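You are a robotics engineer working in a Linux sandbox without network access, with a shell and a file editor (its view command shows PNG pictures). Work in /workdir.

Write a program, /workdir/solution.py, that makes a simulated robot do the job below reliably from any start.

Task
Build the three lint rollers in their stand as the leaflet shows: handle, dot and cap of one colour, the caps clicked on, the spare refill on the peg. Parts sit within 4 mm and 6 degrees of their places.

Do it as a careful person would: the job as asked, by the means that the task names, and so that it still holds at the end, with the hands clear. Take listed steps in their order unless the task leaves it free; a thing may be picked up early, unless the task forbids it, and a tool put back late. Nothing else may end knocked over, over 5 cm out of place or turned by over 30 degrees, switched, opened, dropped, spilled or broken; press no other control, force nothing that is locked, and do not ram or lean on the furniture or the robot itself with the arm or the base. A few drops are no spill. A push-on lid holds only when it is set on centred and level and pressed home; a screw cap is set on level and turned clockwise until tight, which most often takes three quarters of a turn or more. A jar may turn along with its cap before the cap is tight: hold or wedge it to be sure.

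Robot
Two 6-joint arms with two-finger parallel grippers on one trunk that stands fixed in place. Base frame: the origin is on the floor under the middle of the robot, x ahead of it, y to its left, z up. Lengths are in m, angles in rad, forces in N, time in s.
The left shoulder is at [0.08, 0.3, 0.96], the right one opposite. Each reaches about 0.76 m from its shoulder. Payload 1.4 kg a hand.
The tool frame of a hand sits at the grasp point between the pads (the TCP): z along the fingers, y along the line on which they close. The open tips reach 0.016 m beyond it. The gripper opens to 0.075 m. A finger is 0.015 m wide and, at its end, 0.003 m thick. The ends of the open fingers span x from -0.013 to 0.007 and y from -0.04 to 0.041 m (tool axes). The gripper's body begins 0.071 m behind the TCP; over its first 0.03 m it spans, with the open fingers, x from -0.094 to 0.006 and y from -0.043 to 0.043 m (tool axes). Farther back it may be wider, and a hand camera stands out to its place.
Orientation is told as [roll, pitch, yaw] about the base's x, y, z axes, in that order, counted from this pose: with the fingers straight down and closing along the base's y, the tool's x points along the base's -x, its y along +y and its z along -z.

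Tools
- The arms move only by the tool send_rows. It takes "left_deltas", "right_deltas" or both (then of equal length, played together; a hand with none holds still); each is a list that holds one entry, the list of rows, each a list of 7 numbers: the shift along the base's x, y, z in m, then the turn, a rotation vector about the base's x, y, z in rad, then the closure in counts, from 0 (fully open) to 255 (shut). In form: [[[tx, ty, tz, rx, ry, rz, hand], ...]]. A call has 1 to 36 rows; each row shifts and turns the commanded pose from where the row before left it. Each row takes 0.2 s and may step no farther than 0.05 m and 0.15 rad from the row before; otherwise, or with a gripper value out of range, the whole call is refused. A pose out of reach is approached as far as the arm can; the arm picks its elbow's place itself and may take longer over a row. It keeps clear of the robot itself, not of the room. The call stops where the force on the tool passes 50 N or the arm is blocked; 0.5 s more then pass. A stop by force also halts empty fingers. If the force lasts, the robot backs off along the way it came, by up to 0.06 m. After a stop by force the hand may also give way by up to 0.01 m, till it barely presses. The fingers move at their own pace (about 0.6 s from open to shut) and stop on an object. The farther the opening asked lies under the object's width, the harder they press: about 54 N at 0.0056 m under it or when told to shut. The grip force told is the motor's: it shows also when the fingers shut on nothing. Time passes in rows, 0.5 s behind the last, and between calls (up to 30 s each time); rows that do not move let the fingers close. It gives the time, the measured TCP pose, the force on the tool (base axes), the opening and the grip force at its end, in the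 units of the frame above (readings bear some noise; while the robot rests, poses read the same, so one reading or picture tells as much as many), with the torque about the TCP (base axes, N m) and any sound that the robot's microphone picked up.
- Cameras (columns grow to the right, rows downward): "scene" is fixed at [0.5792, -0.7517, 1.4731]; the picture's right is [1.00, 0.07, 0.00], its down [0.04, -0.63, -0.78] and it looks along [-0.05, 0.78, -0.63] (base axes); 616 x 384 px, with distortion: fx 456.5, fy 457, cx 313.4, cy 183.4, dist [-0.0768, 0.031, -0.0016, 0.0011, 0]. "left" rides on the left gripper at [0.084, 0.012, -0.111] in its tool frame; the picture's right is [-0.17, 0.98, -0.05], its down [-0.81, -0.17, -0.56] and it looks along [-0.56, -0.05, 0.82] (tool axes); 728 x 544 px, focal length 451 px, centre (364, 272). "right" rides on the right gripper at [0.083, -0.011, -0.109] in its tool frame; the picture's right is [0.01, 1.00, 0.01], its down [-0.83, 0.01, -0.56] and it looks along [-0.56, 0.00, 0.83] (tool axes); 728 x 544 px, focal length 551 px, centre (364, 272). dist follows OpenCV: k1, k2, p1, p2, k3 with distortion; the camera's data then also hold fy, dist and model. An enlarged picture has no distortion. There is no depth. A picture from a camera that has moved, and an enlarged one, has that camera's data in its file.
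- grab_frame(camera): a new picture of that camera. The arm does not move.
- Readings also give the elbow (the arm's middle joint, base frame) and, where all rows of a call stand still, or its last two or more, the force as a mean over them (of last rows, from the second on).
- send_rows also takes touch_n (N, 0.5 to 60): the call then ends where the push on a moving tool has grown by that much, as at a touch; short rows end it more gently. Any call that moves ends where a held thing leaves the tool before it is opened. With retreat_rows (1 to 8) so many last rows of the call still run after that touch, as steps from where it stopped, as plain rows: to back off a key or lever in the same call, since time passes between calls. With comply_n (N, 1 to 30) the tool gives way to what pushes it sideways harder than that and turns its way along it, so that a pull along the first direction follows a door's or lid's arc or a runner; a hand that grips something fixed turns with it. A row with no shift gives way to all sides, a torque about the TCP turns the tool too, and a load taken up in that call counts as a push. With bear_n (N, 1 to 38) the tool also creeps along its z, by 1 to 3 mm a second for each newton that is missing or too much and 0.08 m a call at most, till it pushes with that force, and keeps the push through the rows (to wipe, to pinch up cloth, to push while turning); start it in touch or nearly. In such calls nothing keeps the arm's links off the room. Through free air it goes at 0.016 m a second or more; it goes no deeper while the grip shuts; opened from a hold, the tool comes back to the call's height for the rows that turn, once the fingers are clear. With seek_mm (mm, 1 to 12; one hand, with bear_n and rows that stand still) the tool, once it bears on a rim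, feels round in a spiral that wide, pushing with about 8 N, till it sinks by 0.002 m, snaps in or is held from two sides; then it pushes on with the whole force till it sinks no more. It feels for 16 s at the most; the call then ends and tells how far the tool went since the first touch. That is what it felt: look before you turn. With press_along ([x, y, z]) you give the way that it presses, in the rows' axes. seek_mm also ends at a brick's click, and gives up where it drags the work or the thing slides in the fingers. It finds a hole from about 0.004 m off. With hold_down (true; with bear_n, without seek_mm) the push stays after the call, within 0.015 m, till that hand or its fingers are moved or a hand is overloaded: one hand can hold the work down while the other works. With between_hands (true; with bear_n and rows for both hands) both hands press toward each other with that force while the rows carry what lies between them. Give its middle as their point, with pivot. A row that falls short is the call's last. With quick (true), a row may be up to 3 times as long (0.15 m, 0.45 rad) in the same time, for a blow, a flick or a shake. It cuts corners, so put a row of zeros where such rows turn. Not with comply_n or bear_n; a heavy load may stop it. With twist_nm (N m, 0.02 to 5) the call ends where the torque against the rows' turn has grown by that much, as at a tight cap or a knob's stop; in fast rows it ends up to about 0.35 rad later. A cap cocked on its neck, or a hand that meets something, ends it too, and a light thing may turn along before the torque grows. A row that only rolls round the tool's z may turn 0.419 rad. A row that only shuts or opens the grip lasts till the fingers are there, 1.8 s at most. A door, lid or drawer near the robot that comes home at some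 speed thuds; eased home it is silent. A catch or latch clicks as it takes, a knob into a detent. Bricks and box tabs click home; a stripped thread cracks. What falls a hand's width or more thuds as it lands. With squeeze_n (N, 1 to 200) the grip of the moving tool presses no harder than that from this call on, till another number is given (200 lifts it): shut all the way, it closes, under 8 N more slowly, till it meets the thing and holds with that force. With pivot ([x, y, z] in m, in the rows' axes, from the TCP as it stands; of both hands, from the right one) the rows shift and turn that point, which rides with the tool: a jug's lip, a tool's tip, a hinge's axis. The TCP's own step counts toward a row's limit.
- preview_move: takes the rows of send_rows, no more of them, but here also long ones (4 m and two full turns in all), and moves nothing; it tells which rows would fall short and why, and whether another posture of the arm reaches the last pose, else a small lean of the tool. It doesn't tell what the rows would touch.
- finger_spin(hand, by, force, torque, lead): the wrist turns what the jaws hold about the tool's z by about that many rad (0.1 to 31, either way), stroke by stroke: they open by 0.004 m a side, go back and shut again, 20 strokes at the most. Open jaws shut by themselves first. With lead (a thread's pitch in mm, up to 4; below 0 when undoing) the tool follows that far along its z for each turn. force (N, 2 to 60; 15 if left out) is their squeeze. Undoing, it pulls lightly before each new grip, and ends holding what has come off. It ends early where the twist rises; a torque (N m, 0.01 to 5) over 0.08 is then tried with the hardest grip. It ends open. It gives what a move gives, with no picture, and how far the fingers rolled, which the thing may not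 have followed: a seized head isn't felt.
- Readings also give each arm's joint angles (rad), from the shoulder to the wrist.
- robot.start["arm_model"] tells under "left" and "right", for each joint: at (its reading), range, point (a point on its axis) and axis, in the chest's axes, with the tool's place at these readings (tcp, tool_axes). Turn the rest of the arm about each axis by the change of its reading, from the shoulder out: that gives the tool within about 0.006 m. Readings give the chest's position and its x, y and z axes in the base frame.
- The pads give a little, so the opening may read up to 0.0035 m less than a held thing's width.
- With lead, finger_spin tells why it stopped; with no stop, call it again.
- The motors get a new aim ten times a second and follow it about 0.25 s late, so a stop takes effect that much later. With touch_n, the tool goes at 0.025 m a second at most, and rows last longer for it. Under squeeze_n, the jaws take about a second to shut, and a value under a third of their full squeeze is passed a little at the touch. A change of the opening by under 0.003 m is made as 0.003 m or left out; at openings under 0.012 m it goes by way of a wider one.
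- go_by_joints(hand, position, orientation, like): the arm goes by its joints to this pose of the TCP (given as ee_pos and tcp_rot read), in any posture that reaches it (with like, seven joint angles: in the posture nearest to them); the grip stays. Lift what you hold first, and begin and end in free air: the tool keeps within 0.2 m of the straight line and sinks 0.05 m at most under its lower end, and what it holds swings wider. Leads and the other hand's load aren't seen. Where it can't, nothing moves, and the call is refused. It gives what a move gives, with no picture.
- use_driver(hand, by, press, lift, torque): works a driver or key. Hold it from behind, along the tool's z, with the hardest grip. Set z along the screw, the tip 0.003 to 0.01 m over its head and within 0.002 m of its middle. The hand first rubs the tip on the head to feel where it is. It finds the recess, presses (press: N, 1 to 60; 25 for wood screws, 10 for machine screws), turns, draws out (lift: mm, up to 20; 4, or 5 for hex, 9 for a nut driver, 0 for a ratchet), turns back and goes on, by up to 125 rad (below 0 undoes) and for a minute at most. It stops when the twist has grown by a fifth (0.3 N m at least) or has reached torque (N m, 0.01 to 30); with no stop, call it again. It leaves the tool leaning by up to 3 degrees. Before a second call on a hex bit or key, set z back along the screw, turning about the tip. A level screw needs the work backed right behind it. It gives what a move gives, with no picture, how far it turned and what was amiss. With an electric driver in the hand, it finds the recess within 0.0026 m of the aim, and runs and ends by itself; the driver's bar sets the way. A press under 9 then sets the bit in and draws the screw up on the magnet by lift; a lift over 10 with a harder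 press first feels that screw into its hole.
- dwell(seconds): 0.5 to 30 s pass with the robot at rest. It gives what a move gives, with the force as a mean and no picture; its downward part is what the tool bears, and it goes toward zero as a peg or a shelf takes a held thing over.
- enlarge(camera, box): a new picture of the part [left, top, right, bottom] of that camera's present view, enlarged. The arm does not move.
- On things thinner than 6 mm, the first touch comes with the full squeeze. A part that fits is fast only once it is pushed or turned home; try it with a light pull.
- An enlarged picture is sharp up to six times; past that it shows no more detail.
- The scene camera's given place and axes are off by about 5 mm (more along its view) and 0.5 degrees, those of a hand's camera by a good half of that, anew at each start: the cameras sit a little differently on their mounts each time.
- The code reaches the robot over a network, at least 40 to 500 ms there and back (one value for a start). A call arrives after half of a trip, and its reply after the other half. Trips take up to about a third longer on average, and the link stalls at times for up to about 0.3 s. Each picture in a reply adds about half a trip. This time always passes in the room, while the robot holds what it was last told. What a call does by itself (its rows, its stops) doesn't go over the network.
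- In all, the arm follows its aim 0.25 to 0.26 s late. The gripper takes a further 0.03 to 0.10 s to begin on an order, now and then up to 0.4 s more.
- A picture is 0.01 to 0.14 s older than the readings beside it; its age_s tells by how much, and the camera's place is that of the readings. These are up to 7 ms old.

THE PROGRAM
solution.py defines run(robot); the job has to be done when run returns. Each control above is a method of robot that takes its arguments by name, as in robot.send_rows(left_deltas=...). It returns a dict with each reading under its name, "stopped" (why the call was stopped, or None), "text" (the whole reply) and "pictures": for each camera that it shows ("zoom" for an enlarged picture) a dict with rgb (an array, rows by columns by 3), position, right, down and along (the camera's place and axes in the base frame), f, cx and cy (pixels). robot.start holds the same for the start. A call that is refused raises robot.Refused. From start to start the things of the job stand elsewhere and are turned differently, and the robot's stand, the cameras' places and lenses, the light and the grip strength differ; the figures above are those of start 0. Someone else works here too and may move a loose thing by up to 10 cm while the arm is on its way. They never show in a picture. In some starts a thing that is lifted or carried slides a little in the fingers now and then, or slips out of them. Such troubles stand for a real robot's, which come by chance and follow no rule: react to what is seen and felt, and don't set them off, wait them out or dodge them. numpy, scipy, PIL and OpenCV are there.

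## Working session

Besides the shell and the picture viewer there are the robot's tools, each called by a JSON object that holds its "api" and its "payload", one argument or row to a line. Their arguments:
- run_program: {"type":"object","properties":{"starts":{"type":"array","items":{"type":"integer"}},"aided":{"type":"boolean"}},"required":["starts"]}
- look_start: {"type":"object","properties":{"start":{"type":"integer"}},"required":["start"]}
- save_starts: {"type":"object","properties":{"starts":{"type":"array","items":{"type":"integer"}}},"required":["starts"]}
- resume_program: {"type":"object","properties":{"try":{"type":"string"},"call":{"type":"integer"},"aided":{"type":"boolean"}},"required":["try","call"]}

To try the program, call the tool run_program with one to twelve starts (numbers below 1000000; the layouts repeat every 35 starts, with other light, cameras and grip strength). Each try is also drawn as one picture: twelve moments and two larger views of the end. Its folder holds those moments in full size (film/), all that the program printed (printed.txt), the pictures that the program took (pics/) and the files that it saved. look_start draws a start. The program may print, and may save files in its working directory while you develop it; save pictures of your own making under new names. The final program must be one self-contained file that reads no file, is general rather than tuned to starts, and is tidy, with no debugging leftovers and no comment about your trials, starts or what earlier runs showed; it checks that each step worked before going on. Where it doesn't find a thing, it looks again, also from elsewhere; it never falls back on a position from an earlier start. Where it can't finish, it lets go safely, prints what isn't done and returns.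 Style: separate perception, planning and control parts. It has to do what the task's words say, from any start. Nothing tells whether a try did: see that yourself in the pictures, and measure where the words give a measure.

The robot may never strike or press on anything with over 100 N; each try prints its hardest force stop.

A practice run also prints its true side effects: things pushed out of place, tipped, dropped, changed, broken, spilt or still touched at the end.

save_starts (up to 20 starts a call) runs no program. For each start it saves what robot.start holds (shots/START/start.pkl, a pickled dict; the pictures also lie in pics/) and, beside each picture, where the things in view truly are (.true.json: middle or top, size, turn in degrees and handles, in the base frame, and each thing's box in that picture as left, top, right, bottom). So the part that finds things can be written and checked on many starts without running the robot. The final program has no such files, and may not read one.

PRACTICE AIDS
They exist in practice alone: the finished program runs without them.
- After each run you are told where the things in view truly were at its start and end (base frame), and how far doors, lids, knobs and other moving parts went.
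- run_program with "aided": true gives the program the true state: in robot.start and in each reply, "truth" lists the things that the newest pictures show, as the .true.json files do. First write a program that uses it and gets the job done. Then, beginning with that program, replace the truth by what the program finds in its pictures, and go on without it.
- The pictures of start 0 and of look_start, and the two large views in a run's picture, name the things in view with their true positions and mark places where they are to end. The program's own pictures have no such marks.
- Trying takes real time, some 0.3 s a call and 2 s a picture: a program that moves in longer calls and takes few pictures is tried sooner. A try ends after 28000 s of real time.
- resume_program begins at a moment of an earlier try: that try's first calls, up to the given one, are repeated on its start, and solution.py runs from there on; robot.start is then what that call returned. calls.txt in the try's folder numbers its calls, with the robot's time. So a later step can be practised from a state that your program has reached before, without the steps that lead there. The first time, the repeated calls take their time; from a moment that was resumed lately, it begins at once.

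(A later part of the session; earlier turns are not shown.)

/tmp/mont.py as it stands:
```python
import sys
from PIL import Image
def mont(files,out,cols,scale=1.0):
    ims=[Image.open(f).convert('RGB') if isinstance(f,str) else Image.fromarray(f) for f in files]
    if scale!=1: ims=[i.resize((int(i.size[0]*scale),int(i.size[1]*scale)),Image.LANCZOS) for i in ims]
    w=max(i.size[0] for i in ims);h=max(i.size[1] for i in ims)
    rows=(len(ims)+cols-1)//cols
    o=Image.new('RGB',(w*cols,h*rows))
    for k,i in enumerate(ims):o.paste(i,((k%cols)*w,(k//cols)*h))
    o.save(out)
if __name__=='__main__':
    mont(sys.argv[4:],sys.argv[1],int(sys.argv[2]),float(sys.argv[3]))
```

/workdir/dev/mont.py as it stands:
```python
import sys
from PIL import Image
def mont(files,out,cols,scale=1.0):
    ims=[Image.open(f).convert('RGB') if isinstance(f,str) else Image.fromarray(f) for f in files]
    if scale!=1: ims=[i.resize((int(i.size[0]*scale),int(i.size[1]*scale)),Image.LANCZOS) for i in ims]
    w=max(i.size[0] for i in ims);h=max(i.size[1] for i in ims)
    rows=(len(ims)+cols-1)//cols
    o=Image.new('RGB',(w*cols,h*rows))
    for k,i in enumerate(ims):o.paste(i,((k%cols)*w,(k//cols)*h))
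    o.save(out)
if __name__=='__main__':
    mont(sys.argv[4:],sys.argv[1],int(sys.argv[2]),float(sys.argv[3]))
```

View /tmp/a.png

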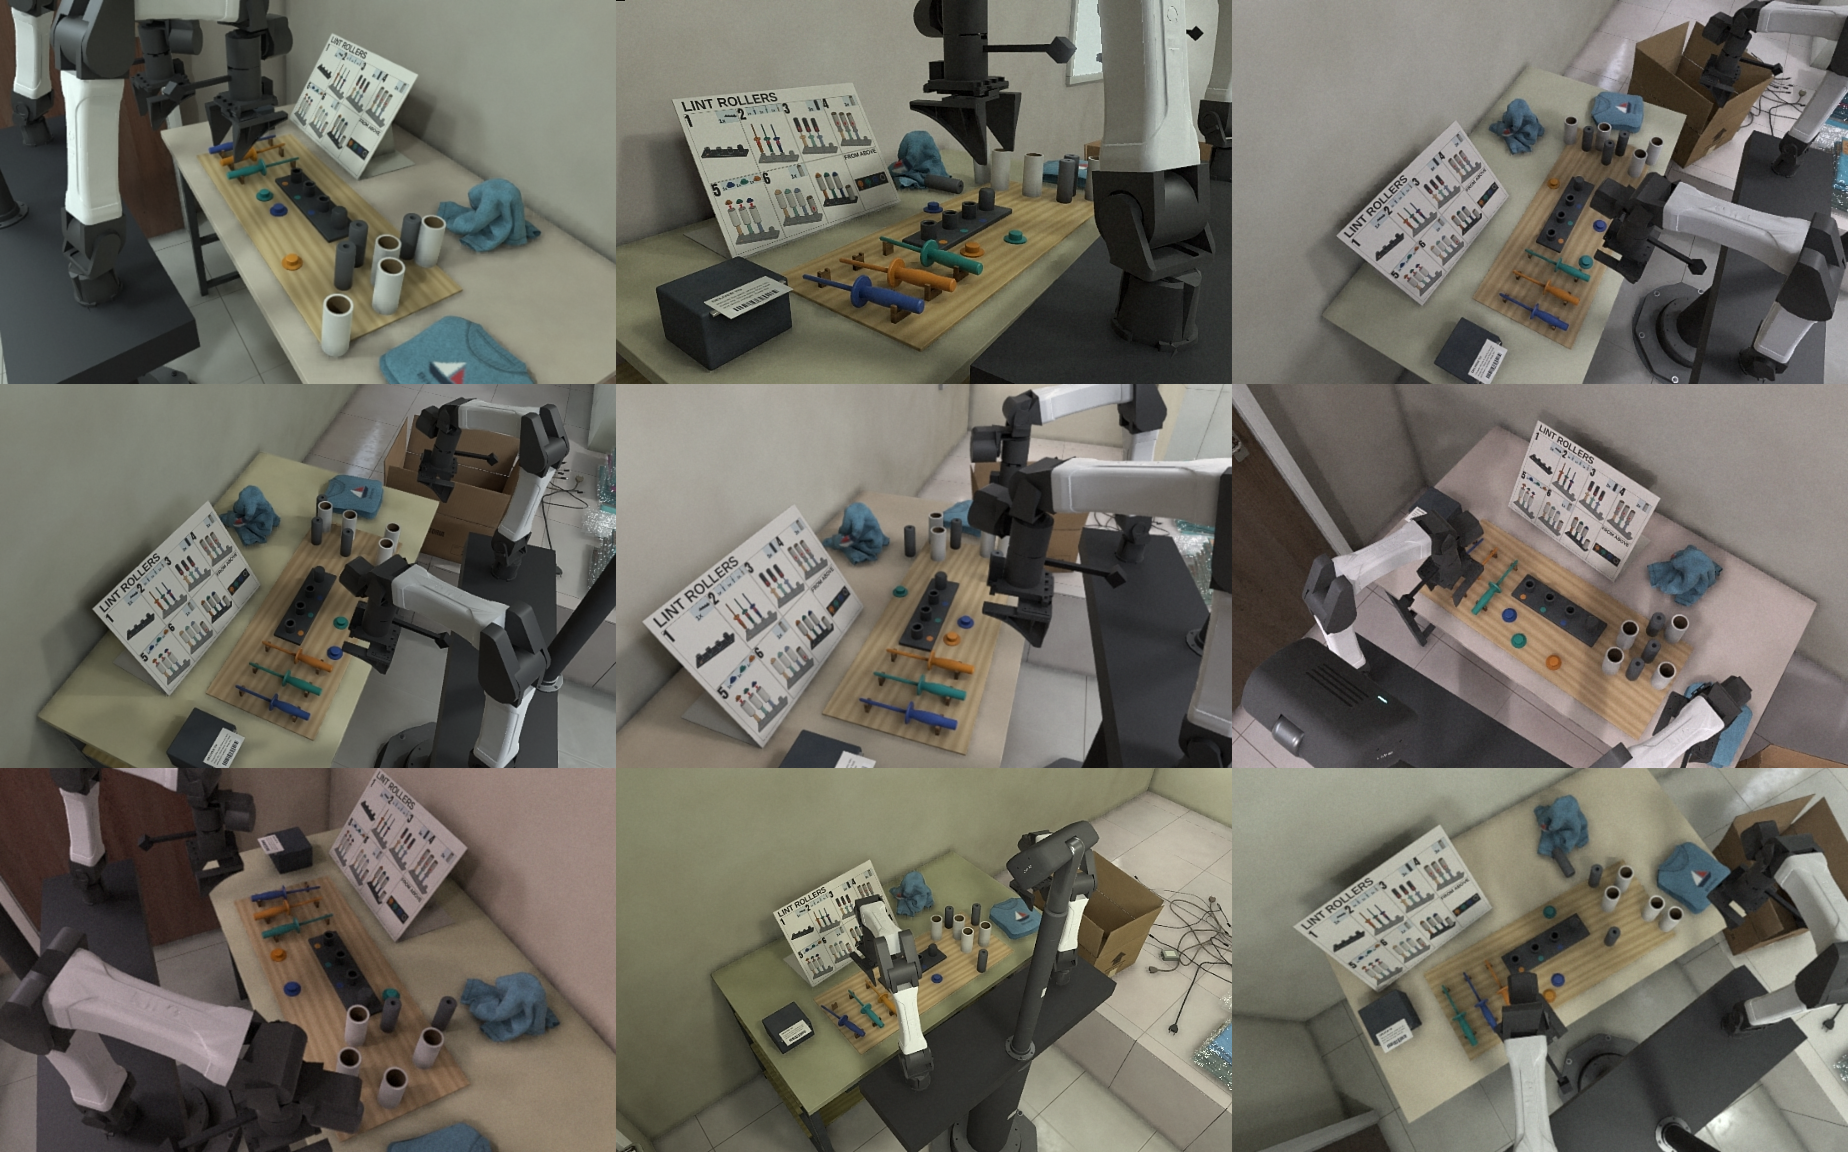

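View /tmp/b.png

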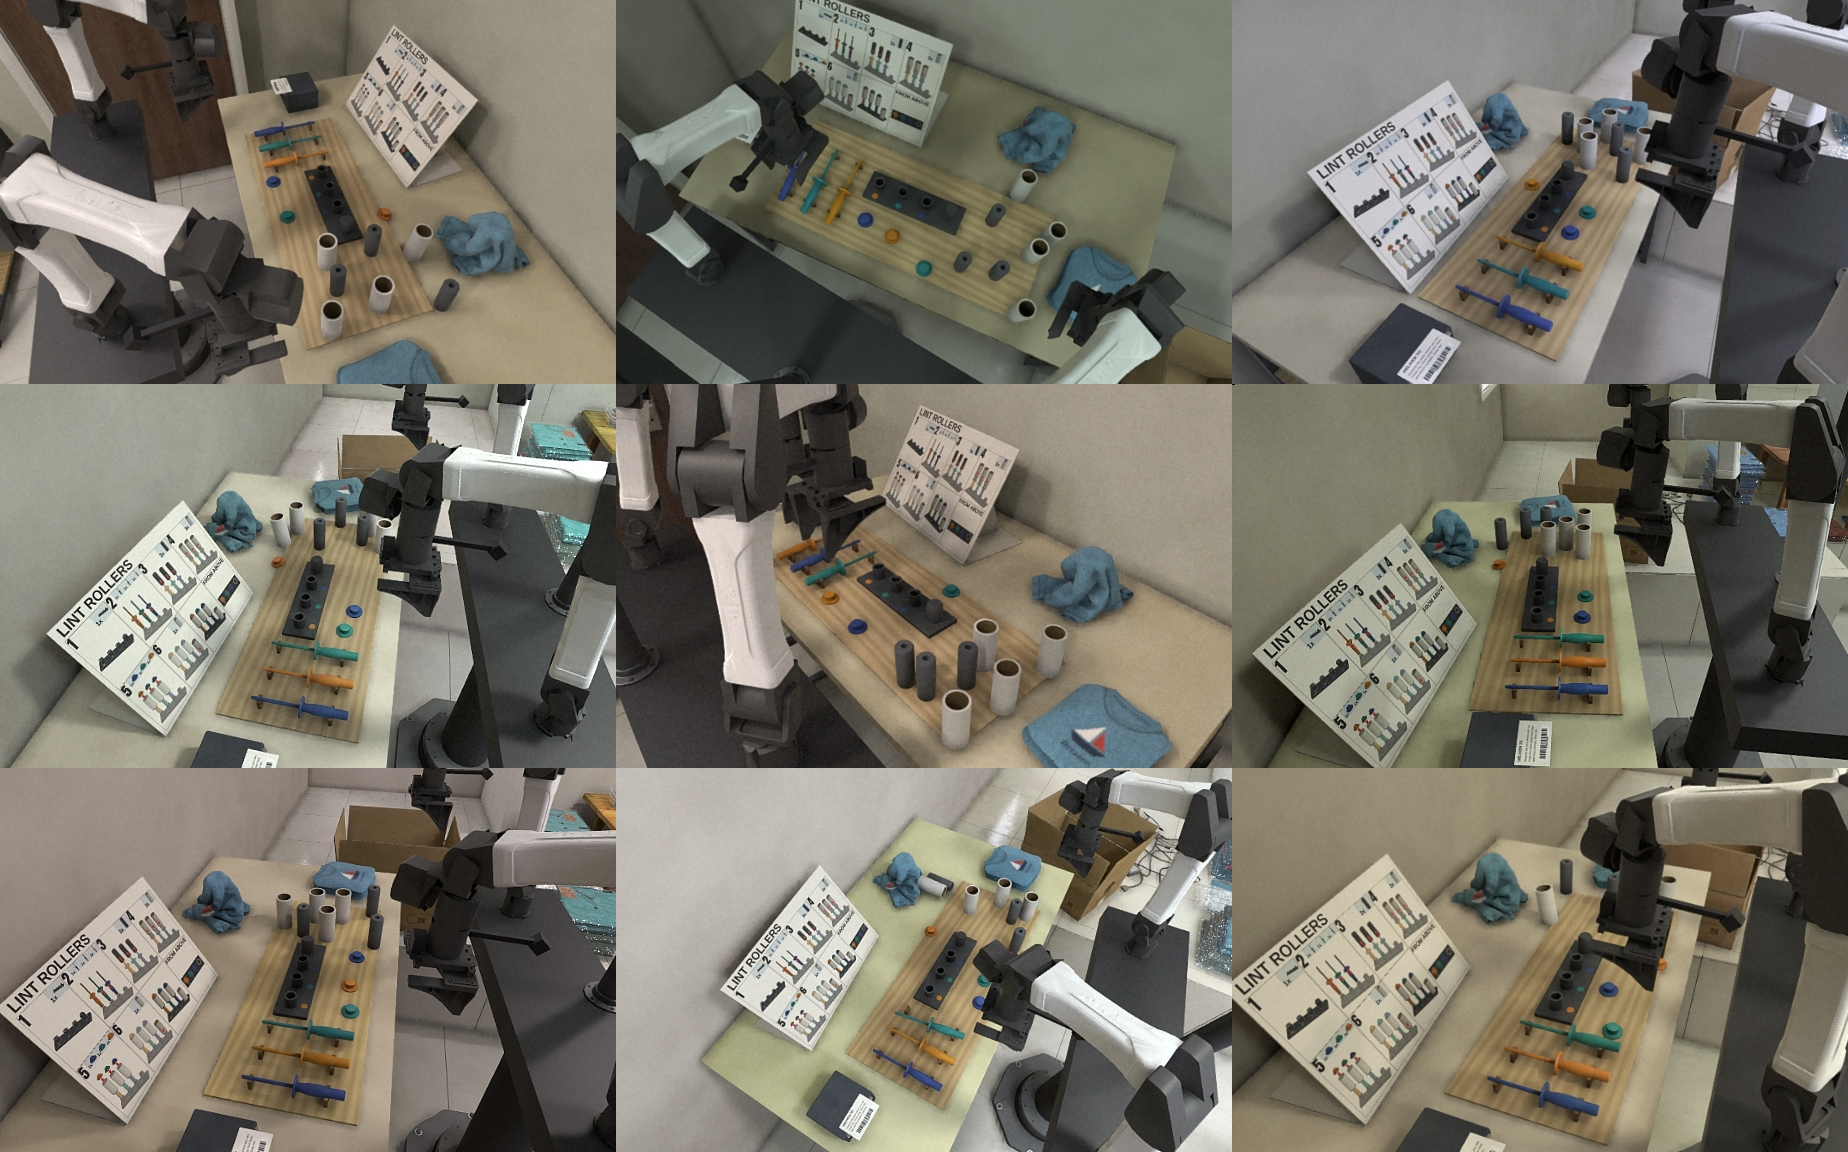

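```bash
cd /workdir && cat > dev/truth.py <<'EOF'
import json,glob,numpy as np
def truth(i):
    T=[]
    for f in glob.glob(f'/workdir/shots/{i}/pics/*.true.json'):
        for t in json.load(open(f))['things']:
            if not any(t['name']==u['name'] and np.allclose(t['centre'],u['centre'],atol=.003) for u in T): T.append(t)
    return T
EOF
python3 - <<'EOF'
import sys
sys.path.insert(0,'dev')
from truth import *
for i in range(20):
    T=truth(i)
    print('==',i)
    for key in ['handle','drum','refill','cap']:
        L=[t for t in T if key in t['name']]
        print('  ',key,L[0]['size'],' '.join(f"{t['name'][0] if key in('handle','cap') else ''}({t['centre'][0]:.3f},{t['centre'][1]:.3f},{t['centre'][2]:.3f})"+(f"T{t['tilt']}Y{t['yaw']:.0f}" if t['tilt'] else '') for t in L))
EOF
```

```text
== 0
   handle [0.046, 0.046, 0.204] o(0.511,0.278,0.769)T90Y-88 t(0.514,0.205,0.769)T90Y-88 b(0.508,0.352,0.769)T90Y-88
   drum [0.036, 0.034, 0.098] (0.471,-0.151,0.792) (0.543,-0.178,0.792) (0.721,-0.189,0.786)
   refill [0.046, 0.045, 0.098] (0.496,-0.252,0.792) (0.529,-0.302,0.792) (0.569,-0.255,0.792) (0.691,-0.284,0.792)
   cap [0.043, 0.041, 0.016] o(0.420,-0.085,0.751) t(0.444,0.022,0.751) b(0.484,0.134,0.751)
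== 1
   handle [0.046, 0.046, 0.204] o(0.554,0.097,0.765)T91Y-89 t(0.538,0.014,0.767)T90Y-97 b(0.555,0.160,0.767)T90Y-97
   drum [0.036, 0.034, 0.098] (0.460,-0.414,0.791) (0.520,-0.379,0.791) (0.622,-0.421,0.791)
   refill [0.046, 0.045, 0.098] (0.363,-0.514,0.791) (0.491,-0.497,0.791) (0.530,-0.449,0.791) (0.645,-0.454,0.791)
   cap [0.043, 0.041, 0.016] o(0.412,-0.309,0.749) t(0.487,-0.072,0.749) b(0.483,-0.144,0.749)
== 2
   handle [0.046, 0.046, 0.203] o(0.437,0.194,0.761)T92Y-84 t(0.435,0.111,0.763)T90Y-91 b(0.440,0.267,0.761)T92Y-83
   drum [0.036, 0.034, 0.097] (0.386,-0.405,0.787) (0.660,-0.275,0.750)T90Y-90 (0.377,-0.351,0.787)
   refill [0.046, 0.045, 0.097] (0.325,-0.412,0.787) (0.620,-0.395,0.783)T8Y89 (0.460,-0.357,0.787) (0.547,-0.358,0.787)
   cap [0.043, 0.041, 0.016] o(0.403,0.020,0.746) t(0.367,-0.077,0.746) b(0.587,-0.125,0.746)
== 3
   handle [0.045, 0.045, 0.201] o(0.565,0.314,0.768)T90Y-90 t(0.565,0.242,0.768)T90Y-90 b(0.566,0.387,0.768)T90Y-90
   drum [0.035, 0.034, 0.097] (0.659,-0.215,0.791) (0.544,-0.245,0.791) (0.574,-0.187,0.791)
   refill [0.045, 0.044, 0.097] (0.437,-0.261,0.791) (0.615,-0.246,0.791) (0.470,-0.186,0.791) (0.728,-0.225,0.791)
   cap [0.042, 0.04, 0.015] o(0.697,-0.023,0.751) t(0.494,0.190,0.751) b(0.501,0.061,0.751)
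== 4
   handle [0.045, 0.045, 0.199] o(0.530,0.069,0.764)T90Y-96 t(0.538,0.140,0.764)T90Y-96 b(0.546,0.211,0.764)T90Y-96
   drum [0.035, 0.033, 0.095] (0.621,-0.471,0.787) (0.505,-0.345,0.787) (0.605,-0.365,0.787)
   refill [0.045, 0.044, 0.095] (0.379,-0.405,0.787) (0.385,-0.332,0.787) (0.517,-0.419,0.787) (0.600,-0.435,0.787)
   cap [0.042, 0.04, 0.015] o(0.445,-0.249,0.747) t(0.450,-0.083,0.747) b(0.440,0.017,0.747)
== 5
   handle [0.043, 0.043, 0.192] o(0.501,0.067,0.774)T90Y-96 t(0.508,0.136,0.774)T90Y-96 b(0.516,0.204,0.774)T90Y-96
   drum [0.034, 0.032, 0.092] (0.519,-0.423,0.797) (0.390,-0.272,0.797) (0.645,-0.362,0.791)
   refill [0.043, 0.042, 0.092] (0.371,-0.379,0.797) (0.421,-0.403,0.797) (0.560,-0.356,0.797) (0.583,-0.440,0.797)
   cap [0.041, 0.039, 0.015] o(0.466,-0.027,0.758) t(0.626,-0.172,0.758) b(0.443,-0.089,0.758)
== 6
   handle [0.047, 0.047, 0.208] o(0.499,0.257,0.772)T90Y-94 t(0.494,0.183,0.772)T90Y-94 b(0.508,0.324,0.769)T92Y-100
   drum [0.036, 0.035, 0.1] (0.533,-0.285,0.796) (0.610,-0.263,0.796) (0.468,-0.270,0.796)
   refill [0.047, 0.046, 0.1] (0.489,-0.342,0.796) (0.543,-0.210,0.796) (0.458,-0.210,0.796) (0.627,-0.317,0.796)
   cap [0.044, 0.042, 0.016] o(0.389,-0.071,0.754) t(0.394,0.044,0.754) b(0.445,0.107,0.754)
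== 7
   handle [0.045, 0.045, 0.201] o(0.532,0.172,0.768)T90Y-89 t(0.534,0.100,0.768)T90Y-89 b(0.546,0.234,0.766)T91Y-96
   drum [0.035, 0.034, 0.097] (0.732,-0.289,0.786) (0.450,-0.423,0.792) (0.618,-0.251,0.792)
   refill [0.045, 0.044, 0.097] (0.481,-0.331,0.792) (0.544,-0.401,0.792) (0.538,-0.249,0.792) (0.652,-0.352,0.792)
   cap [0.043, 0.04, 0.015] o(0.456,0.039,0.751) t(0.665,-0.179,0.751) b(0.454,-0.075,0.751)
== 8
   handle [0.044, 0.044, 0.197] o(0.423,0.172,0.773)T90Y-89 t(0.422,0.243,0.773)T90Y-89 b(0.430,0.329,0.771)T91Y-77
   drum [0.035, 0.033, 0.094] (0.511,-0.345,0.796) (0.565,-0.252,0.796) (0.315,-0.195,0.796)
   refill [0.044, 0.043, 0.094] (0.550,-0.175,0.796) (0.409,-0.295,0.796) (0.499,-0.244,0.796) (0.427,-0.222,0.796)
   cap [0.042, 0.039, 0.015] o(0.357,0.099,0.757) t(0.571,-0.031,0.757) b(0.383,-0.040,0.757)
== 9
   handle [0.045, 0.045, 0.198] o(0.516,0.127,0.775)T90Y-95 t(0.530,0.269,0.775)T90Y-95 b(0.523,0.198,0.775)T90Y-95
   drum [0.035, 0.033, 0.095] (0.445,-0.214,0.798) (0.621,-0.292,0.798) (0.728,-0.255,0.764)T88Y-91
   refill [0.045, 0.043, 0.095] (0.383,-0.384,0.798) (0.439,-0.363,0.798) (0.536,-0.281,0.798) (0.563,-0.352,0.798)
   cap [0.042, 0.04, 0.015] o(0.421,0.030,0.758) t(0.626,-0.125,0.758) b(0.443,-0.019,0.758)
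== 10
   handle [0.045, 0.045, 0.199] o(0.566,0.075,0.778)T90Y-94 t(0.571,0.146,0.778)T90Y-94 b(0.576,0.217,0.778)T90Y-94
   drum [0.035, 0.033, 0.095] (0.513,-0.348,0.801) (0.633,-0.282,0.801) (0.719,-0.466,0.795)
   refill [0.045, 0.044, 0.095] (0.519,-0.272,0.801) (0.466,-0.427,0.801) (0.586,-0.415,0.801) (0.731,-0.326,0.798)T8Y79
   cap [0.042, 0.04, 0.015] o(0.721,-0.191,0.760)T14Y-64 t(0.475,-0.104,0.761) b(0.477,0.030,0.761)
== 11
   handle [0.044, 0.044, 0.196] o(0.400,0.171,0.772)T90Y-83 t(0.391,0.241,0.772)T90Y-83 b(0.388,0.319,0.770)T91Y-78
   drum [0.034, 0.033, 0.094] (0.381,-0.178,0.795) (0.406,-0.263,0.795) (0.526,-0.193,0.795)
   refill [0.044, 0.043, 0.094] (0.552,-0.338,0.795) (0.636,-0.220,0.792)T8Y84 (0.350,-0.350,0.795) (0.492,-0.317,0.795)
   cap [0.041, 0.039, 0.015] o(0.361,0.006,0.756) t(0.331,-0.104,0.756) b(0.364,0.087,0.756)
== 12
   handle [0.046, 0.046, 0.206] o(0.527,0.087,0.778)T90Y-91 t(0.529,0.161,0.778)T90Y-91 b(0.530,0.235,0.778)T90Y-91
   drum [0.036, 0.034, 0.099] (0.652,-0.378,0.801) (0.442,-0.262,0.801) (0.497,-0.378,0.801)
   refill [0.046, 0.045, 0.099] (0.419,-0.376,0.801) (0.552,-0.288,0.801) (0.589,-0.358,0.801) (0.542,-0.442,0.801)
   cap [0.044, 0.041, 0.016] o(0.654,-0.139,0.760) t(0.481,-0.097,0.760) b(0.493,-0.016,0.760)
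== 13
   handle [0.045, 0.045, 0.199] o(0.512,0.210,0.772)T90Y-94 t(0.507,0.139,0.772)T90Y-94 b(0.517,0.282,0.772)T90Y-94
   drum [0.035, 0.033, 0.096] (0.500,-0.379,0.795) (0.426,-0.294,0.795) (0.550,-0.257,0.795)
   refill [0.045, 0.044, 0.096] (0.366,-0.270,0.795) (0.407,-0.350,0.795) (0.668,-0.266,0.792)T9Y-6 (0.630,-0.328,0.795)
   cap [0.042, 0.04, 0.015] o(0.659,-0.170,0.754)T14Y164 t(0.446,0.055,0.755) b(0.427,-0.011,0.755)
== 14
   handle [0.044, 0.044, 0.195] o(0.425,0.284,0.760)T90Y-90 t(0.426,0.144,0.760)T90Y-90 b(0.425,0.214,0.760)T90Y-90
   drum [0.034, 0.032, 0.093] (0.332,-0.219,0.783) (0.412,-0.292,0.783) (0.342,-0.265,0.783)
   refill [0.044, 0.043, 0.093] (0.427,-0.369,0.783) (0.320,-0.365,0.783) (0.472,-0.276,0.783) (0.553,-0.366,0.783)
   cap [0.041, 0.039, 0.015] o(0.354,0.084,0.744) t(0.575,-0.073,0.744) b(0.348,-0.036,0.744)
== 15
   handle [0.046, 0.046, 0.205] o(0.485,0.241,0.765)T90Y-84 t(0.492,0.168,0.765)T90Y-84 b(0.477,0.314,0.765)T90Y-84
   drum [0.036, 0.034, 0.098] (0.605,-0.345,0.789) (0.732,-0.257,0.783) (0.668,-0.327,0.789)
   refill [0.046, 0.045, 0.098] (0.475,-0.234,0.789) (0.531,-0.279,0.789) (0.580,-0.236,0.789) (0.482,-0.342,0.789)
   cap [0.043, 0.041, 0.016] o(0.714,-0.147,0.745)T10Y89 t(0.448,-0.026,0.748) b(0.448,0.060,0.748)
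== 16
   handle [0.045, 0.045, 0.199] o(0.557,0.147,0.766)T90Y-95 t(0.551,0.075,0.766)T90Y-95 b(0.563,0.218,0.766)T90Y-95
   drum [0.035, 0.033, 0.096] (0.406,-0.262,0.789) (0.411,-0.414,0.789) (0.603,-0.291,0.789)
   refill [0.045, 0.044, 0.096] (0.661,-0.332,0.789) (0.537,-0.284,0.789) (0.499,-0.377,0.789) (0.573,-0.371,0.789)
   cap [0.042, 0.04, 0.015] o(0.465,-0.094,0.749) t(0.461,-0.009,0.749) b(0.450,-0.205,0.749)
== 17
   handle [0.046, 0.046, 0.205] o(0.523,0.186,0.773)T90Y-94 t(0.527,0.124,0.770)T91Y-86 b(0.529,0.260,0.773)T90Y-94
   drum [0.036, 0.034, 0.098] (0.385,-0.232,0.797) (0.718,-0.397,0.759)T90Y83 (0.428,-0.338,0.797)
   refill [0.046, 0.045, 0.098] (0.390,-0.380,0.797) (0.489,-0.401,0.797) (0.575,-0.327,0.797) (0.731,-0.356,0.767)T87Y73
   cap [0.043, 0.041, 0.016] o(0.658,-0.184,0.755) t(0.433,-0.082,0.755) b(0.421,-0.006,0.755)
== 18
   handle [0.044, 0.044, 0.196] o(0.424,0.219,0.765)T90Y-87 t(0.428,0.149,0.765)T90Y-87 b(0.421,0.290,0.765)T90Y-87
   drum [0.034, 0.033, 0.094] (0.347,-0.240,0.788) (0.641,-0.372,0.782) (0.495,-0.332,0.788)
   refill [0.044, 0.043, 0.094] (0.418,-0.336,0.788) (0.367,-0.370,0.788) (0.632,-0.218,0.785)T9Y-124 (0.446,-0.245,0.788)
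   cap [0.041, 0.039, 0.015] o(0.327,-0.148,0.748) t(0.360,0.089,0.748) b(0.404,-0.022,0.748)
== 19
   handle [0.047, 0.047, 0.207] o(0.533,0.138,0.764)T90Y-94 t(0.528,0.063,0.764)T90Y-94 b(0.550,0.199,0.762)T91Y-103
   drum [0.036, 0.035, 0.099] (0.491,-0.326,0.788) (0.655,-0.361,0.788) (0.666,-0.448,0.788)
   refill [0.047, 0.046, 0.099] (0.388,-0.428,0.788) (0.474,-0.460,0.788) (0.560,-0.442,0.788) (0.600,-0.333,0.788)
   cap [0.044, 0.042, 0.016] o(0.472,-0.142,0.746) t(0.461,-0.083,0.746) b(0.460,0.004,0.746)
```

```bash
cd /workdir && cat > solution.py <<'EOF'
import numpy as np, time, os
from PIL import Image
def run(robot):
    print(os.getcwd(), os.path.exists('/workdir/dev/mont.py'), os.cpu_count())
    def go(rows, **k):
        t=time.time()
        r = robot.send_rows(left_deltas=[rows], **k)
        print(len(rows), rows[0], k, '| %.1fs'%(time.time()-t), r['t'], r['left_ee_pos'], r['left_tcp_rot'], r['left_ft_force'], r['left_gripper_width'], r['left_joint angles'], r['stopped'], list(r['pictures']))
        return r
    r=go([[0,0,0,0,0,0,0]])
    print(r['text']); print(r.keys())
    go([[0,0,0,0,0,0,0]])
    go([[0,0,0.02,0,0,0,0]]*3)
    go([[0,0,0,0,0,0,0]])
    go([[0,0,0,0,0,0,0]])
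    go([[0.02,-0.02,0,0,-0.1,0,0]]*10)
    go([[0,0,0,0,0,0,0]])
    go([[0,0,0,0,0,0,0]]*5)
    for ax in range(3):
        for sg in (1,-1):
            for i in range(8):
                d=[0]*7; d[ax]=0.001*sg
                go([d])
    r=robot.preview_move(left_deltas=[[[0.4,0,0,0,0,0,0]]])
    print(r)
    for c in (60,128,200,255):
        go([[0,0,0,0,0,0,c]])
    t=time.time()
    r=robot.grab_frame(camera='left'); print(time.time()-t, r.keys(), r['text'])
    r=robot.grab_frame(camera='scene')
    r=robot.enlarge(camera='scene', box=[200,20,380,160])
    r=robot.dwell(seconds=0.5); print(r)
EOF
```

```text
(no output)
```

{"api": "run_program", "payload": {
  "starts": [0],
  "aided": true
}}

```text
start 0: the program ran to its end; ended at 68 s after 65 calls; force stops 0; side effects: none; picture: runs/003_start0/film.png
truly, at the start (base frame, m): orange roller handle middle [0.511, 0.278, 0.769], turned -88.0 degrees; roller drum middle [0.471, -0.151, 0.792], turned 138.0 degrees; lint refill middle [0.496, -0.252, 0.792], turned -40.0 degrees; teal roller handle middle [0.514, 0.205, 0.769], turned -88.0 degrees; roller drum middle [0.543, -0.178, 0.792], turned -132.0 degrees; lint refill middle [0.529, -0.302, 0.792], turned 165.0 degrees; blue roller handle middle [0.508, 0.352, 0.769], turned -88.0 degrees; roller drum middle [0.721, -0.189, 0.786], turned 168.0 degrees; lint refill middle [0.569, -0.255, 0.792], turned -124.0 degrees; lint refill middle [0.691, -0.284, 0.792], turned 43.0 degrees; orange end cap middle [0.42, -0.085, 0.751], turned -150.0 degrees; teal end cap middle [0.444, 0.022, 0.751], turned 123.0 degrees; blue end cap middle [0.484, 0.134, 0.751], turned 90.0 degrees; label middle [0.533, 0.51, 0.813], turned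 -88.0 degrees; folded blue t-shirt middle [0.571, -0.476, 0.767]; folded blue t-shirt middle [0.564, -0.471, 0.747]
truly, at the end (base frame, m): orange roller handle middle [0.511, 0.278, 0.769], turned -88.0 degrees; roller drum middle [0.471, -0.151, 0.792], turned 138.0 degrees; lint refill middle [0.496, -0.252, 0.792], turned -40.0 degrees; teal roller handle middle [0.514, 0.205, 0.769], turned -88.0 degrees; roller drum middle [0.543, -0.178, 0.792], turned -132.0 degrees; lint refill middle [0.529, -0.302, 0.792], turned 165.0 degrees; blue roller handle middle [0.508, 0.352, 0.769], turned -88.0 degrees; roller drum middle [0.721, -0.189, 0.786], turned 168.0 degrees; lint refill middle [0.569, -0.255, 0.792], turned -124.0 degrees; lint refill middle [0.691, -0.284, 0.792], turned 43.0 degrees; orange end cap middle [0.42, -0.085, 0.751], turned -150.0 degrees; teal end cap middle [0.444, 0.022, 0.751], turned 123.0 degrees; blue end cap middle [0.484, 0.134, 0.751], turned 90.0 degrees; roller stand middle [0.572, 0.026, 0.771], turned -88.0 degrees; roller parts board middle [0.542, 0.025, 0.753], turned -88.0 degrees; folded blue t-shirt middle [0.571, -0.476, 0.767]
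0.9599], 'chest axes': [[1.0, 0.0, 0.0], [0.0, 1.0, 0.0], [0.0, 0.0, 1.0]], 'truth': [{'name': 'orange roller handle', 'centre': [0.511, 0.278, 0.769], 'size': [0.046, 0.046, 0.204], 'yaw': -88.0, 'tilt': 90, 'foot_top_z': [0.745, 0.792]}, {'name': 'roller drum', 'centre': [0.471, -0.151, 0.792], 'size': [0.036, 0.034, 0.098], 'yaw': 138.0, 'tilt': 0, 'foot_top_z': [0.743, 0.841]}, {'name': 'lint refill', 'centre': [0.496, -0.252, 0.792], 'size': [0.046, 0.045, 0.098], 'yaw': -40.0, 'tilt': 0, 'foot_top_z': [0.743, 0.841]}, {'name': 'teal roller handle', 'centre': [0.514, 0.205, 0.769], 'size': [0.046, 0.046, 0.204], 'yaw': -88.0, 'tilt': 90, 'foot_top_z': [0.745, 0.792]}, {'name': 'roller drum', 'centre': [0.543, -0.178, 0.792], 'size': [0.036, 0.034, 0.098], 'yaw': -132.0, 'tilt': 0, 'foot_top_z': [0.743, 0.841]}, {'name': 'lint refill', 'centre': [0.529, -0.302, 0.792], 'size': [0.046, 0.045, 0.098], 'yaw': 165.0, 'tilt': 0, 'foot_top_z': [0.743, 0.841]}, {'name': 'blue roller handle', 'centre': [0.508, 0.352, 0.769], 'size': [0.046, 0.046, 0.204], 'yaw': -88.0, 'tilt': 90, 'foot_top_z': [0.745, 0.792]}, {'name': 'roller drum', 'centre': [0.721, -0.189, 0.786], 'size': [0.036, 0.034, 0.098], 'yaw': 168.0, 'tilt': 0, 'foot_top_z': [0.738, 0.835]}, {'name': 'lint refill', 'centre': [0.569, -0.255, 0.792], 'size': [0.046, 0.045, 0.098], 'yaw': -124.0, 'tilt': 0, 'foot_top_z': [0.743, 0.841]}, {'name': 'lint refill', 'centre': [0.691, -0.284, 0.792], 'size': [0.046, 0.045, 0.098], 'yaw': 43.0, 'tilt': 0, 'foot_top_z': [0.743, 0.841]}, {'name': 'orange end cap', 'centre': [0.42, -0.085, 0.751], 'size': [0.043, 0.041, 0.016], 'yaw': -150.0, 'tilt': 0, 'foot_top_z': [0.743, 0.759]}, {'name': 'teal end cap', 'centre': [0.444, 0.022, 0.751], 'size': [0.043, 0.041, 0.016], 'yaw':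 123.0, 'tilt': 0, 'foot_top_z': [0.743, 0.759]}, {'name': 'blue end cap', 'centre': [0.484, 0.134, 0.751], 'size': [0.043, 0.041, 0.016], 'yaw': 90.0, 'tilt': 0, 'foot_top_z': [0.743, 0.759]}, {'name': 'roller stand', 'centre': [0.572, 0.026, 0.771], 'size': [0.274, 0.082, 0.055], 'yaw': -88.0, 'tilt': 0, 'foot_top_z': [0.743, 0.798]}, {'name': 'roller parts board', 'centre': [0.542, 0.025, 0.753], 'size': [0.734, 0.304, 0.031], 'yaw': -88.0, 'tilt': 0, 'foot_top_z': [0.737, 0.769]}, {'name': 'folded blue t-shirt', 'centre': [0.571, -0.476, 0.767], 'corners': [[0.488, -0.56, 0.764], [0.662, -0.545, 0.773], [0.656, -0.401, 0.772], [0.46, -0.434, 0.767]], 'top_z': 0.777}], 'pictures': {}}
```

```bash
cd /workdir; cut -c1-230 runs/003_start0/printed.txt | grep -v '^right\|^chest'; ls runs/003_start0/pics | wc -l
```

```text
/workdir/runs/003_start0 True 2
1 [0, 0, 0, 0, 0, 0, 0] {} | 0.7s 0.9 [0.3496, 0.2986, 0.9653] [-0.009, -0.002, 0.0] [-1.2, -0.9, -0.3] 0.0751 [-0.002, 0.232, 0.0, 1.623, 1.283, 1.562, -0.002] None []
t: 0.9
left_ee_pos: [0.3496, 0.2986, 0.9653]
left_tcp_rot: [-0.009, -0.002, 0.0]
left_ft_force: [-1.2, -0.9, -0.3]
left_mean force: [-0.15, 0.18, -0.16]
left_moment: [-0.02, 0.02, 0.0]
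left_gripper_width: 0.0751
left_grasp_force: 0.0
left_joint angles: [-0.002, 0.232, 0.0, 1.623, 1.283, 1.562, -0.002]
left_elbow: [0.141, 0.3002, 1.2169]
left joints allow a turn about the tool's z of: [2.094, -2.094]
dict_keys(['stopped', 'text', 't', 'left_ee_pos', 'left_tcp_rot', 'left_ft_force', 'left_mean force', 'left_moment', 'left_gripper_width', 'left_grasp_force', 'left_joint angles', 'left_elbow', 'right_ee_pos', 'right_tcp_rot', 'ri
1 [0, 0, 0, 0, 0, 0, 0] {} | 0.9s 1.9 [0.3496, 0.2986, 0.9653] [-0.009, -0.002, 0.0] [0.1, -0.2, -0.1] 0.0751 [-0.002, 0.232, 0.0, 1.623, 1.283, 1.562, -0.002] None []
3 [0, 0, 0.02, 0, 0, 0, 0] {} | 1.3s 3.3 [0.3491, 0.2984, 1.025] [-0.009, -0.009, -0.002] [-4.3, -0.4, -3.1] 0.0751 [0.0, 0.243, 0.0, 1.37, 1.518, 1.562, 0.0] None []
1 [0, 0, 0, 0, 0, 0, 0] {} | 1.0s 4.3 [0.3492, 0.2984, 1.025] [-0.009, -0.011, -0.002] [-3.1, 0.0, -2.7] 0.0751 [0.0, 0.243, 0.0, 1.37, 1.518, 1.562, -0.002] None []
1 [0, 0, 0, 0, 0, 0, 0] {} | 0.9s 5.2 [0.3492, 0.2984, 1.025] [-0.009, -0.011, -0.002] [-3.8, -0.3, -1.7] 0.0751 [0.0, 0.243, 0.0, 1.37, 1.518, 1.562, -0.002] None []
10 [0.02, -0.02, 0, 0, -0.1, 0, 0] {} | 2.9s 8.2 [0.548, 0.1031, 1.0321] [-0.031, -1.007, 0.017] [-0.4, 2.2, 2.8] 0.0751 [0.482, 0.332, 0.0, 1.513, 0.339, 1.958, 0.279] None []
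1 [0, 0, 0, 0, 0, 0, 0] {} | 0.8s 9.2 [0.5481, 0.1031, 1.0325] [-0.033, -1.009, 0.019] [-0.2, -0.3, 1.8] 0.0751 [0.482, 0.332, 0.0, 1.513, 0.339, 1.958, 0.281] None []
5 [0, 0, 0, 0, 0, 0, 0] {} | 1.3s 11.1 [0.5481, 0.1031, 1.0325] [-0.033, -1.009, 0.019] [0.1, 0.4, 2.2] 0.0751 [0.482, 0.332, 0.0, 1.513, 0.339, 1.958, 0.281] None []
1 [0.001, 0, 0, 0, 0, 0, 0] {} | 1.0s 12.1 [0.5484, 0.1023, 1.0305] [-0.03, -1.006, 0.016] [-3.6, 2.4, -1.3] 0.0751 [0.482, 0.335, 0.0, 1.513, 0.339, 1.958, 0.281] None []
1 [0.001, 0, 0, 0, 0, 0, 0] {} | 0.8s 13.1 [0.5486, 0.102, 1.0274] [-0.021, -1.0, 0.01] [-2.8, 1.6, -1.4] 0.0751 [0.483, 0.342, 0.0, 1.513, 0.339, 1.96, 0.281] None []
1 [0.001, 0, 0, 0, 0, 0, 0] {} | 0.7s 14.1 [0.549, 0.1018, 1.0252] [-0.017, -0.997, 0.007] [-6.4, 4.6, -2.0] 0.0751 [0.483, 0.347, 0.0, 1.513, 0.339, 1.96, 0.281] None []
1 [0.001, 0, 0, 0, 0, 0, 0] {} | 0.7s 15.1 [0.5501, 0.1012, 1.0243] [-0.018, -0.995, 0.005] [-6.1, 3.1, -2.4] 0.0751 [0.483, 0.353, 0.0, 1.508, 0.339, 1.96, 0.281] None []
1 [0.001, 0, 0, 0, 0, 0, 0] {} | 0.8s 16.1 [0.5511, 0.1004, 1.0239] [-0.017, -0.996, 0.007] [-4.9, 3.5, -1.6] 0.0751 [0.483, 0.358, 0.0, 1.503, 0.339, 1.96, 0.281] None []
1 [0.001, 0, 0, 0, 0, 0, 0] {} | 0.7s 17.1 [0.5523, 0.1, 1.0251] [-0.019, -0.998, 0.009] [-3.3, 3.4, -1.2] 0.0751 [0.483, 0.361, 0.0, 1.496, 0.339, 1.96, 0.279] None []
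1 [0.001, 0, 0, 0, 0, 0, 0] {} | 1.0s 18.1 [0.5523, 0.1, 1.0251] [-0.019, -0.998, 0.009] [-3.4, 2.2, -1.5] 0.0751 [0.483, 0.361, 0.0, 1.496, 0.339, 1.96, 0.279] None []
1 [0.001, 0, 0, 0, 0, 0, 0] {} | 0.8s 19.1 [0.5544, 0.1004, 1.0258] [-0.021, -1.002, 0.01] [-5.1, 3.3, -2.2] 0.0751 [0.482, 0.365, 0.0, 1.489, 0.339, 1.96, 0.279] None []
1 [-0.001, 0, 0, 0, 0, 0, 0] {} | 0.7s 20.1 [0.554, 0.0996, 1.026] [-0.021, -1.002, 0.01] [-2.8, 1.0, -0.3] 0.0751 [0.483, 0.365, 0.0, 1.489, 0.339, 1.96, 0.279] None []
1 [-0.001, 0, 0, 0, 0, 0, 0] {} | 0.7s 21.1 [0.554, 0.0996, 1.026] [-0.021, -1.002, 0.01] [-2.6, 1.8, -1.2] 0.0751 [0.483, 0.365, 0.0, 1.489, 0.339, 1.96, 0.279] None []
1 [-0.001, 0, 0, 0, 0, 0, 0] {} | 0.8s 22.1 [0.5539, 0.0994, 1.026] [-0.021, -1.002, 0.01] [-1.3, 0.8, -0.5] 0.0751 [0.483, 0.365, 0.0, 1.489, 0.339, 1.96, 0.279] None []
1 [-0.001, 0, 0, 0, 0, 0, 0] {} | 1.0s 23.1 [0.5538, 0.0994, 1.0261] [-0.023, -1.002, 0.01] [1.4, 0.2, 0.7] 0.0751 [0.483, 0.365, 0.0, 1.489, 0.339, 1.96, 0.279] None []
1 [-0.001, 0, 0, 0, 0, 0, 0] {} | 0.7s 24.1 [0.5537, 0.0994, 1.0262] [-0.021, -1.002, 0.009] [3.2, -3.1, 2.0] 0.0751 [0.483, 0.365, 0.0, 1.489, 0.339, 1.96, 0.279] None []
1 [-0.001, 0, 0, 0, 0, 0, 0] {} | 0.8s 25.1 [0.5526, 0.099, 1.0243] [-0.016, -0.998, 0.005] [4.7, -2.8, 2.3] 0.0751 [0.487, 0.363, 0.0, 1.496, 0.337, 1.962, 0.279] None []
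1 [-0.001, 0, 0, 0, 0, 0, 0] {} | 0.7s 26.1 [0.5527, 0.099, 1.0241] [-0.016, -0.998, 0.005] [2.8, -1.0, 0.2] 0.0751 [0.485, 0.365, 0.0, 1.496, 0.339, 1.962, 0.279] None []
1 [-0.001, 0, 0, 0, 0, 0, 0] {} | 0.7s 27.1 [0.5515, 0.0992, 1.0219] [-0.011, -0.993, 0.0] [3.3, -0.6, 2.0] 0.0751 [0.487, 0.363, 0.0, 1.501, 0.339, 1.963, 0.279] None []
1 [0, 0.001, 0, 0, 0, 0, 0] {} | 0.9s 28.1 [0.5508, 0.0994, 1.0207] [-0.009, -0.991, -0.002] [6.6, -2.6, 2.1] 0.0751 [0.487, 0.363, 0.0, 1.504, 0.337, 1.963, 0.279] None []
1 [0, 0.001, 0, 0, 0, 0, 0] {} | 0.7s 29.2 [0.5501, 0.1, 1.0183] [-0.005, -0.988, -0.005] [3.9, -0.8, 0.7] 0.0751 [0.487, 0.363, 0.0, 1.511, 0.335, 1.963, 0.279] None []
1 [0, 0.001, 0, 0, 0, 0, 0] {} | 0.6s 30.2 [0.5505, 0.1009, 1.0186] [-0.005, -0.988, -0.003] [3.1, -2.0, 1.0] 0.0751 [0.485, 0.363, 0.0, 1.511, 0.335, 1.963, 0.279] None []
1 [0, 0.001, 0, 0, 0, 0, 0] {} | 0.8s 31.2 [0.5504, 0.1014, 1.0188] [-0.005, -0.988, -0.003] [3.0, -3.0, 1.8] 0.0751 [0.483, 0.361, 0.0, 1.513, 0.335, 1.963, 0.279] None []
1 [0, 0.001, 0, 0, 0, 0, 0] {} | 0.7s 32.3 [0.5506, 0.1023, 1.0189] [-0.003, -0.988, -0.003] [5.3, -3.2, 0.7] 0.0751 [0.482, 0.36, 0.0, 1.513, 0.333, 1.963, 0.278] None []
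1 [0, 0.001, 0, 0, 0, 0, 0] {} | 1.0s 33.2 [0.5501, 0.1032, 1.018] [-0.002, -0.988, -0.006] [5.1, -2.3, 1.8] 0.0751 [0.482, 0.358, 0.0, 1.52, 0.332, 1.962, 0.278] None []
1 [0, 0.001, 0, 0, 0, 0, 0] {} | 0.9s 34.3 [0.5502, 0.1033, 1.0179] [-0.002, -0.988, -0.006] [2.7, -2.3, 0.3] 0.0751 [0.482, 0.358, 0.0, 1.52, 0.332, 1.962, 0.278] None []
1 [0, 0.001, 0, 0, 0, 0, 0] {} | 0.7s 35.3 [0.5493, 0.1037, 1.0194] [-0.004, -0.989, -0.003] [0.4, -1.1, -0.8] 0.0751 [0.482, 0.353, 0.0, 1.524, 0.332, 1.962, 0.276] None []
1 [0, -0.001, 0, 0, 0, 0, 0] {} | 0.7s 36.3 [0.5493, 0.1037, 1.0195] [-0.004, -0.989, -0.003] [2.7, -2.5, 0.7] 0.0751 [0.482, 0.353, 0.0, 1.524, 0.332, 1.962, 0.276] None []
1 [0, -0.001, 0, 0, 0, 0, 0] {} | 1.0s 37.3 [0.5492, 0.1034, 1.0195] [-0.004, -0.989, -0.003] [2.6, -0.4, 1.3] 0.0751 [0.482, 0.353, 0.0, 1.524, 0.332, 1.962, 0.276] None []
1 [0, -0.001, 0, 0, 0, 0, 0] {} | 1.2s 38.3 [0.5486, 0.1022, 1.0195] [-0.004, -0.989, -0.005] [-0.3, -0.7, -0.6] 0.0751 [0.483, 0.353, 0.0, 1.524, 0.332, 1.963, 0.278] None []
1 [0, -0.001, 0, 0, 0, 0, 0] {} | 0.8s 39.3 [0.5483, 0.1013, 1.0194] [-0.004, -0.99, -0.007] [-0.8, 0.9, -0.4] 0.0751 [0.487, 0.353, 0.0, 1.524, 0.332, 1.963, 0.278] None []
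1 [0, -0.001, 0, 0, 0, 0, 0] {} | 0.8s 40.3 [0.5483, 0.1013, 1.0194] [-0.004, -0.99, -0.007] [-0.8, 0.1, -0.9] 0.0751 [0.485, 0.353, 0.0, 1.524, 0.332, 1.963, 0.278] None []
1 [0, -0.001, 0, 0, 0, 0, 0] {} | 0.7s 41.3 [0.5483, 0.1014, 1.0195] [-0.004, -0.99, -0.007] [-0.6, 0.5, 0.3] 0.0751 [0.485, 0.353, 0.0, 1.524, 0.332, 1.963, 0.278] None []
1 [0, -0.001, 0, 0, 0, 0, 0] {} | 0.8s 42.4 [0.5488, 0.1018, 1.0206] [-0.005, -0.991, -0.005] [2.1, -0.6, 0.1] 0.0751 [0.485, 0.353, 0.0, 1.522, 0.332, 1.963, 0.278] None []
1 [0, -0.001, 0, 0, 0, 0, 0] {} | 1.2s 43.4 [0.5486, 0.101, 1.0202] [-0.005, -0.991, -0.007] [-1.8, 0.9, -2.3] 0.0751 [0.487, 0.353, 0.0, 1.52, 0.332, 1.963, 0.278] None []
1 [0, 0, 0.001, 0, 0, 0, 0] {} | 0.7s 44.4 [0.5491, 0.1006, 1.0219] [-0.007, -0.995, -0.004] [-2.1, 1.5, -2.2] 0.0751 [0.487, 0.353, 0.0, 1.517, 0.332, 1.963, 0.278] None []
1 [0, 0, 0.001, 0, 0, 0, 0] {} | 0.8s 45.5 [0.5491, 0.1006, 1.0219] [-0.007, -0.995, -0.004] [-1.0, 1.9, -1.5] 0.0751 [0.487, 0.353, 0.0, 1.517, 0.332, 1.963, 0.278] None []
1 [0, 0, 0.001, 0, 0, 0, 0] {} | 0.8s 46.5 [0.5491, 0.1002, 1.0223] [-0.007, -0.995, -0.004] [-0.9, 1.2, -2.1] 0.0751 [0.487, 0.353, 0.0, 1.515, 0.333, 1.963, 0.278] None []
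1 [0, 0, 0.001, 0, 0, 0, 0] {} | 0.7s 47.5 [0.5491, 0.1003, 1.0223] [-0.007, -0.995, -0.004] [-0.8, 1.1, -0.6] 0.0751 [0.487, 0.353, 0.0, 1.517, 0.333, 1.963, 0.278] None []
1 [0, 0, 0.001, 0, 0, 0, 0] {} | 1.1s 48.5 [0.5493, 0.1002, 1.0235] [-0.007, -0.995, -0.005] [-1.3, 0.9, -1.3] 0.0751 [0.487, 0.353, 0.0, 1.511, 0.339, 1.963, 0.278] None []
1 [0, 0, 0.001, 0, 0, 0, 0] {} | 0.8s 49.5 [0.5494, 0.0997, 1.0267] [-0.009, -0.998, -0.004] [-1.5, 1.1, -1.5] 0.0751 [0.489, 0.353, 0.0, 1.499, 0.346, 1.965, 0.278] None []
1 [0, 0, 0.001, 0, 0, 0, 0] {} | 0.7s 50.5 [0.5496, 0.0996, 1.0281] [-0.01, -0.998, -0.004] [-1.7, 2.5, -1.8] 0.0751 [0.489, 0.353, 0.0, 1.494, 0.351, 1.963, 0.278] None []
1 [0, 0, 0.001, 0, 0, 0, 0] {} | 0.8s 51.5 [0.5496, 0.0996, 1.0281] [-0.01, -0.998, -0.002] [-1.6, 2.5, -1.7] 0.0751 [0.489, 0.353, 0.0, 1.494, 0.351, 1.963, 0.278] None []
1 [0, 0, -0.001, 0, 0, 0, 0] {} | 0.9s 52.5 [0.5496, 0.0996, 1.028] [-0.01, -0.998, -0.002] [-0.5, 1.9, -1.8] 0.0751 [0.489, 0.353, 0.0, 1.494, 0.351, 1.963, 0.278] None []
1 [0, 0, -0.001, 0, 0, 0, 0] {} | 1.0s 53.5 [0.5496, 0.0996, 1.028] [-0.01, -0.998, -0.002] [-1.1, 1.7, -1.3] 0.0751 [0.489, 0.353, 0.0, 1.494, 0.351, 1.963, 0.278] None []
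1 [0, 0, -0.001, 0, 0, 0, 0] {} | 0.9s 54.5 [0.5496, 0.0996, 1.028] [-0.01, -0.998, -0.002] [-0.1, 0.7, -1.2] 0.0751 [0.489, 0.353, 0.0, 1.496, 0.351, 1.963, 0.278] None []
1 [0, 0, -0.001, 0, 0, 0, 0] {} | 0.8s 55.5 [0.5496, 0.0996, 1.028] [-0.01, -0.998, -0.002] [0.1, 1.2, -0.3] 0.0751 [0.489, 0.353, 0.0, 1.494, 0.351, 1.963, 0.278] None []
1 [0, 0, -0.001, 0, 0, 0, 0] {} | 0.8s 56.5 [0.5496, 0.0996, 1.0281] [-0.01, -0.998, -0.002] [1.8, -1.6, 0.5] 0.0751 [0.489, 0.353, 0.0, 1.496, 0.349, 1.965, 0.278] None []
1 [0, 0, -0.001, 0, 0, 0, 0] {} | 0.8s 57.6 [0.5499, 0.0997, 1.028] [-0.01, -1.0, -0.002] [1.5, -1.3, 1.5] 0.0751 [0.487, 0.353, 0.0, 1.496, 0.347, 1.963, 0.278] None []
1 [0, 0, -0.001, 0, 0, 0, 0] {} | 1.0s 58.6 [0.5498, 0.0994, 1.0281] [-0.01, -1.0, -0.002] [2.3, -1.7, 2.3] 0.0751 [0.489, 0.353, 0.0, 1.496, 0.347, 1.965, 0.278] None []
1 [0, 0, -0.001, 0, 0, 0, 0] {} | 0.7s 59.6 [0.55, 0.0994, 1.0272] [-0.01, -1.0, -0.002] [1.9, -1.1, 1.4] 0.0751 [0.489, 0.353, 0.0, 1.499, 0.346, 1.965, 0.278] None []
{'stopped': None, 'text': 'left hand would fall short: row 1 (row 1: the arm is stretched; short by 0.268 m and 0.0 rad; no clear posture reaches the last pose from here)', 'left hand would fall short': 'row 1 (row 1: the arm is s
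1 [0, 0, 0, 0, 0, 0, 60] {} | 1.0s 61.1 [0.55, 0.0996, 1.0272] [-0.01, -0.998, -0.002] [1.2, -0.1, 0.8] 0.0571 [0.489, 0.353, 0.0, 1.499, 0.346, 1.963, 0.278] None []
1 [0, 0, 0, 0, 0, 0, 128] {} | 1.1s 62.3 [0.55, 0.0995, 1.0272] [-0.01, -0.998, -0.002] [0.7, -0.1, 0.1] 0.0371 [0.489, 0.353, 0.0, 1.499, 0.346, 1.963, 0.278] None []
1 [0, 0, 0, 0, 0, 0, 200] {} | 1.1s 63.5 [0.55, 0.0995, 1.0272] [-0.01, -0.998, -0.002] [0.7, 0.1, 0.2] 0.016 [0.489, 0.353, 0.0, 1.499, 0.346, 1.963, 0.278] None []
1 [0, 0, 0, 0, 0, 0, 255] {} | 1.3s 64.8 [0.55, 0.0995, 1.0272] [-0.01, -0.998, -0.002] [1.6, -0.6, 0.4] 0.0 [0.489, 0.353, 0.0, 1.499, 0.346, 1.963, 0.278] None []
0.8350265026092529 dict_keys(['stopped', 'text', 'taken', 'truth', 'pictures']) taken
{'stopped': None, 'text': 't: 67.5\nleft_ee_pos: [0.55, 0.0995, 1.0272]\nleft_tcp_rot: [-0.01, -0.998, -0.002]\nleft_ft_force: [2.4, -1.3, 0.5]\nleft_mean force: [1.14, -0.16, 0.62]\nleft_moment: [0.0, 0.04, -0.01]\nleft_gripper_w
12
```

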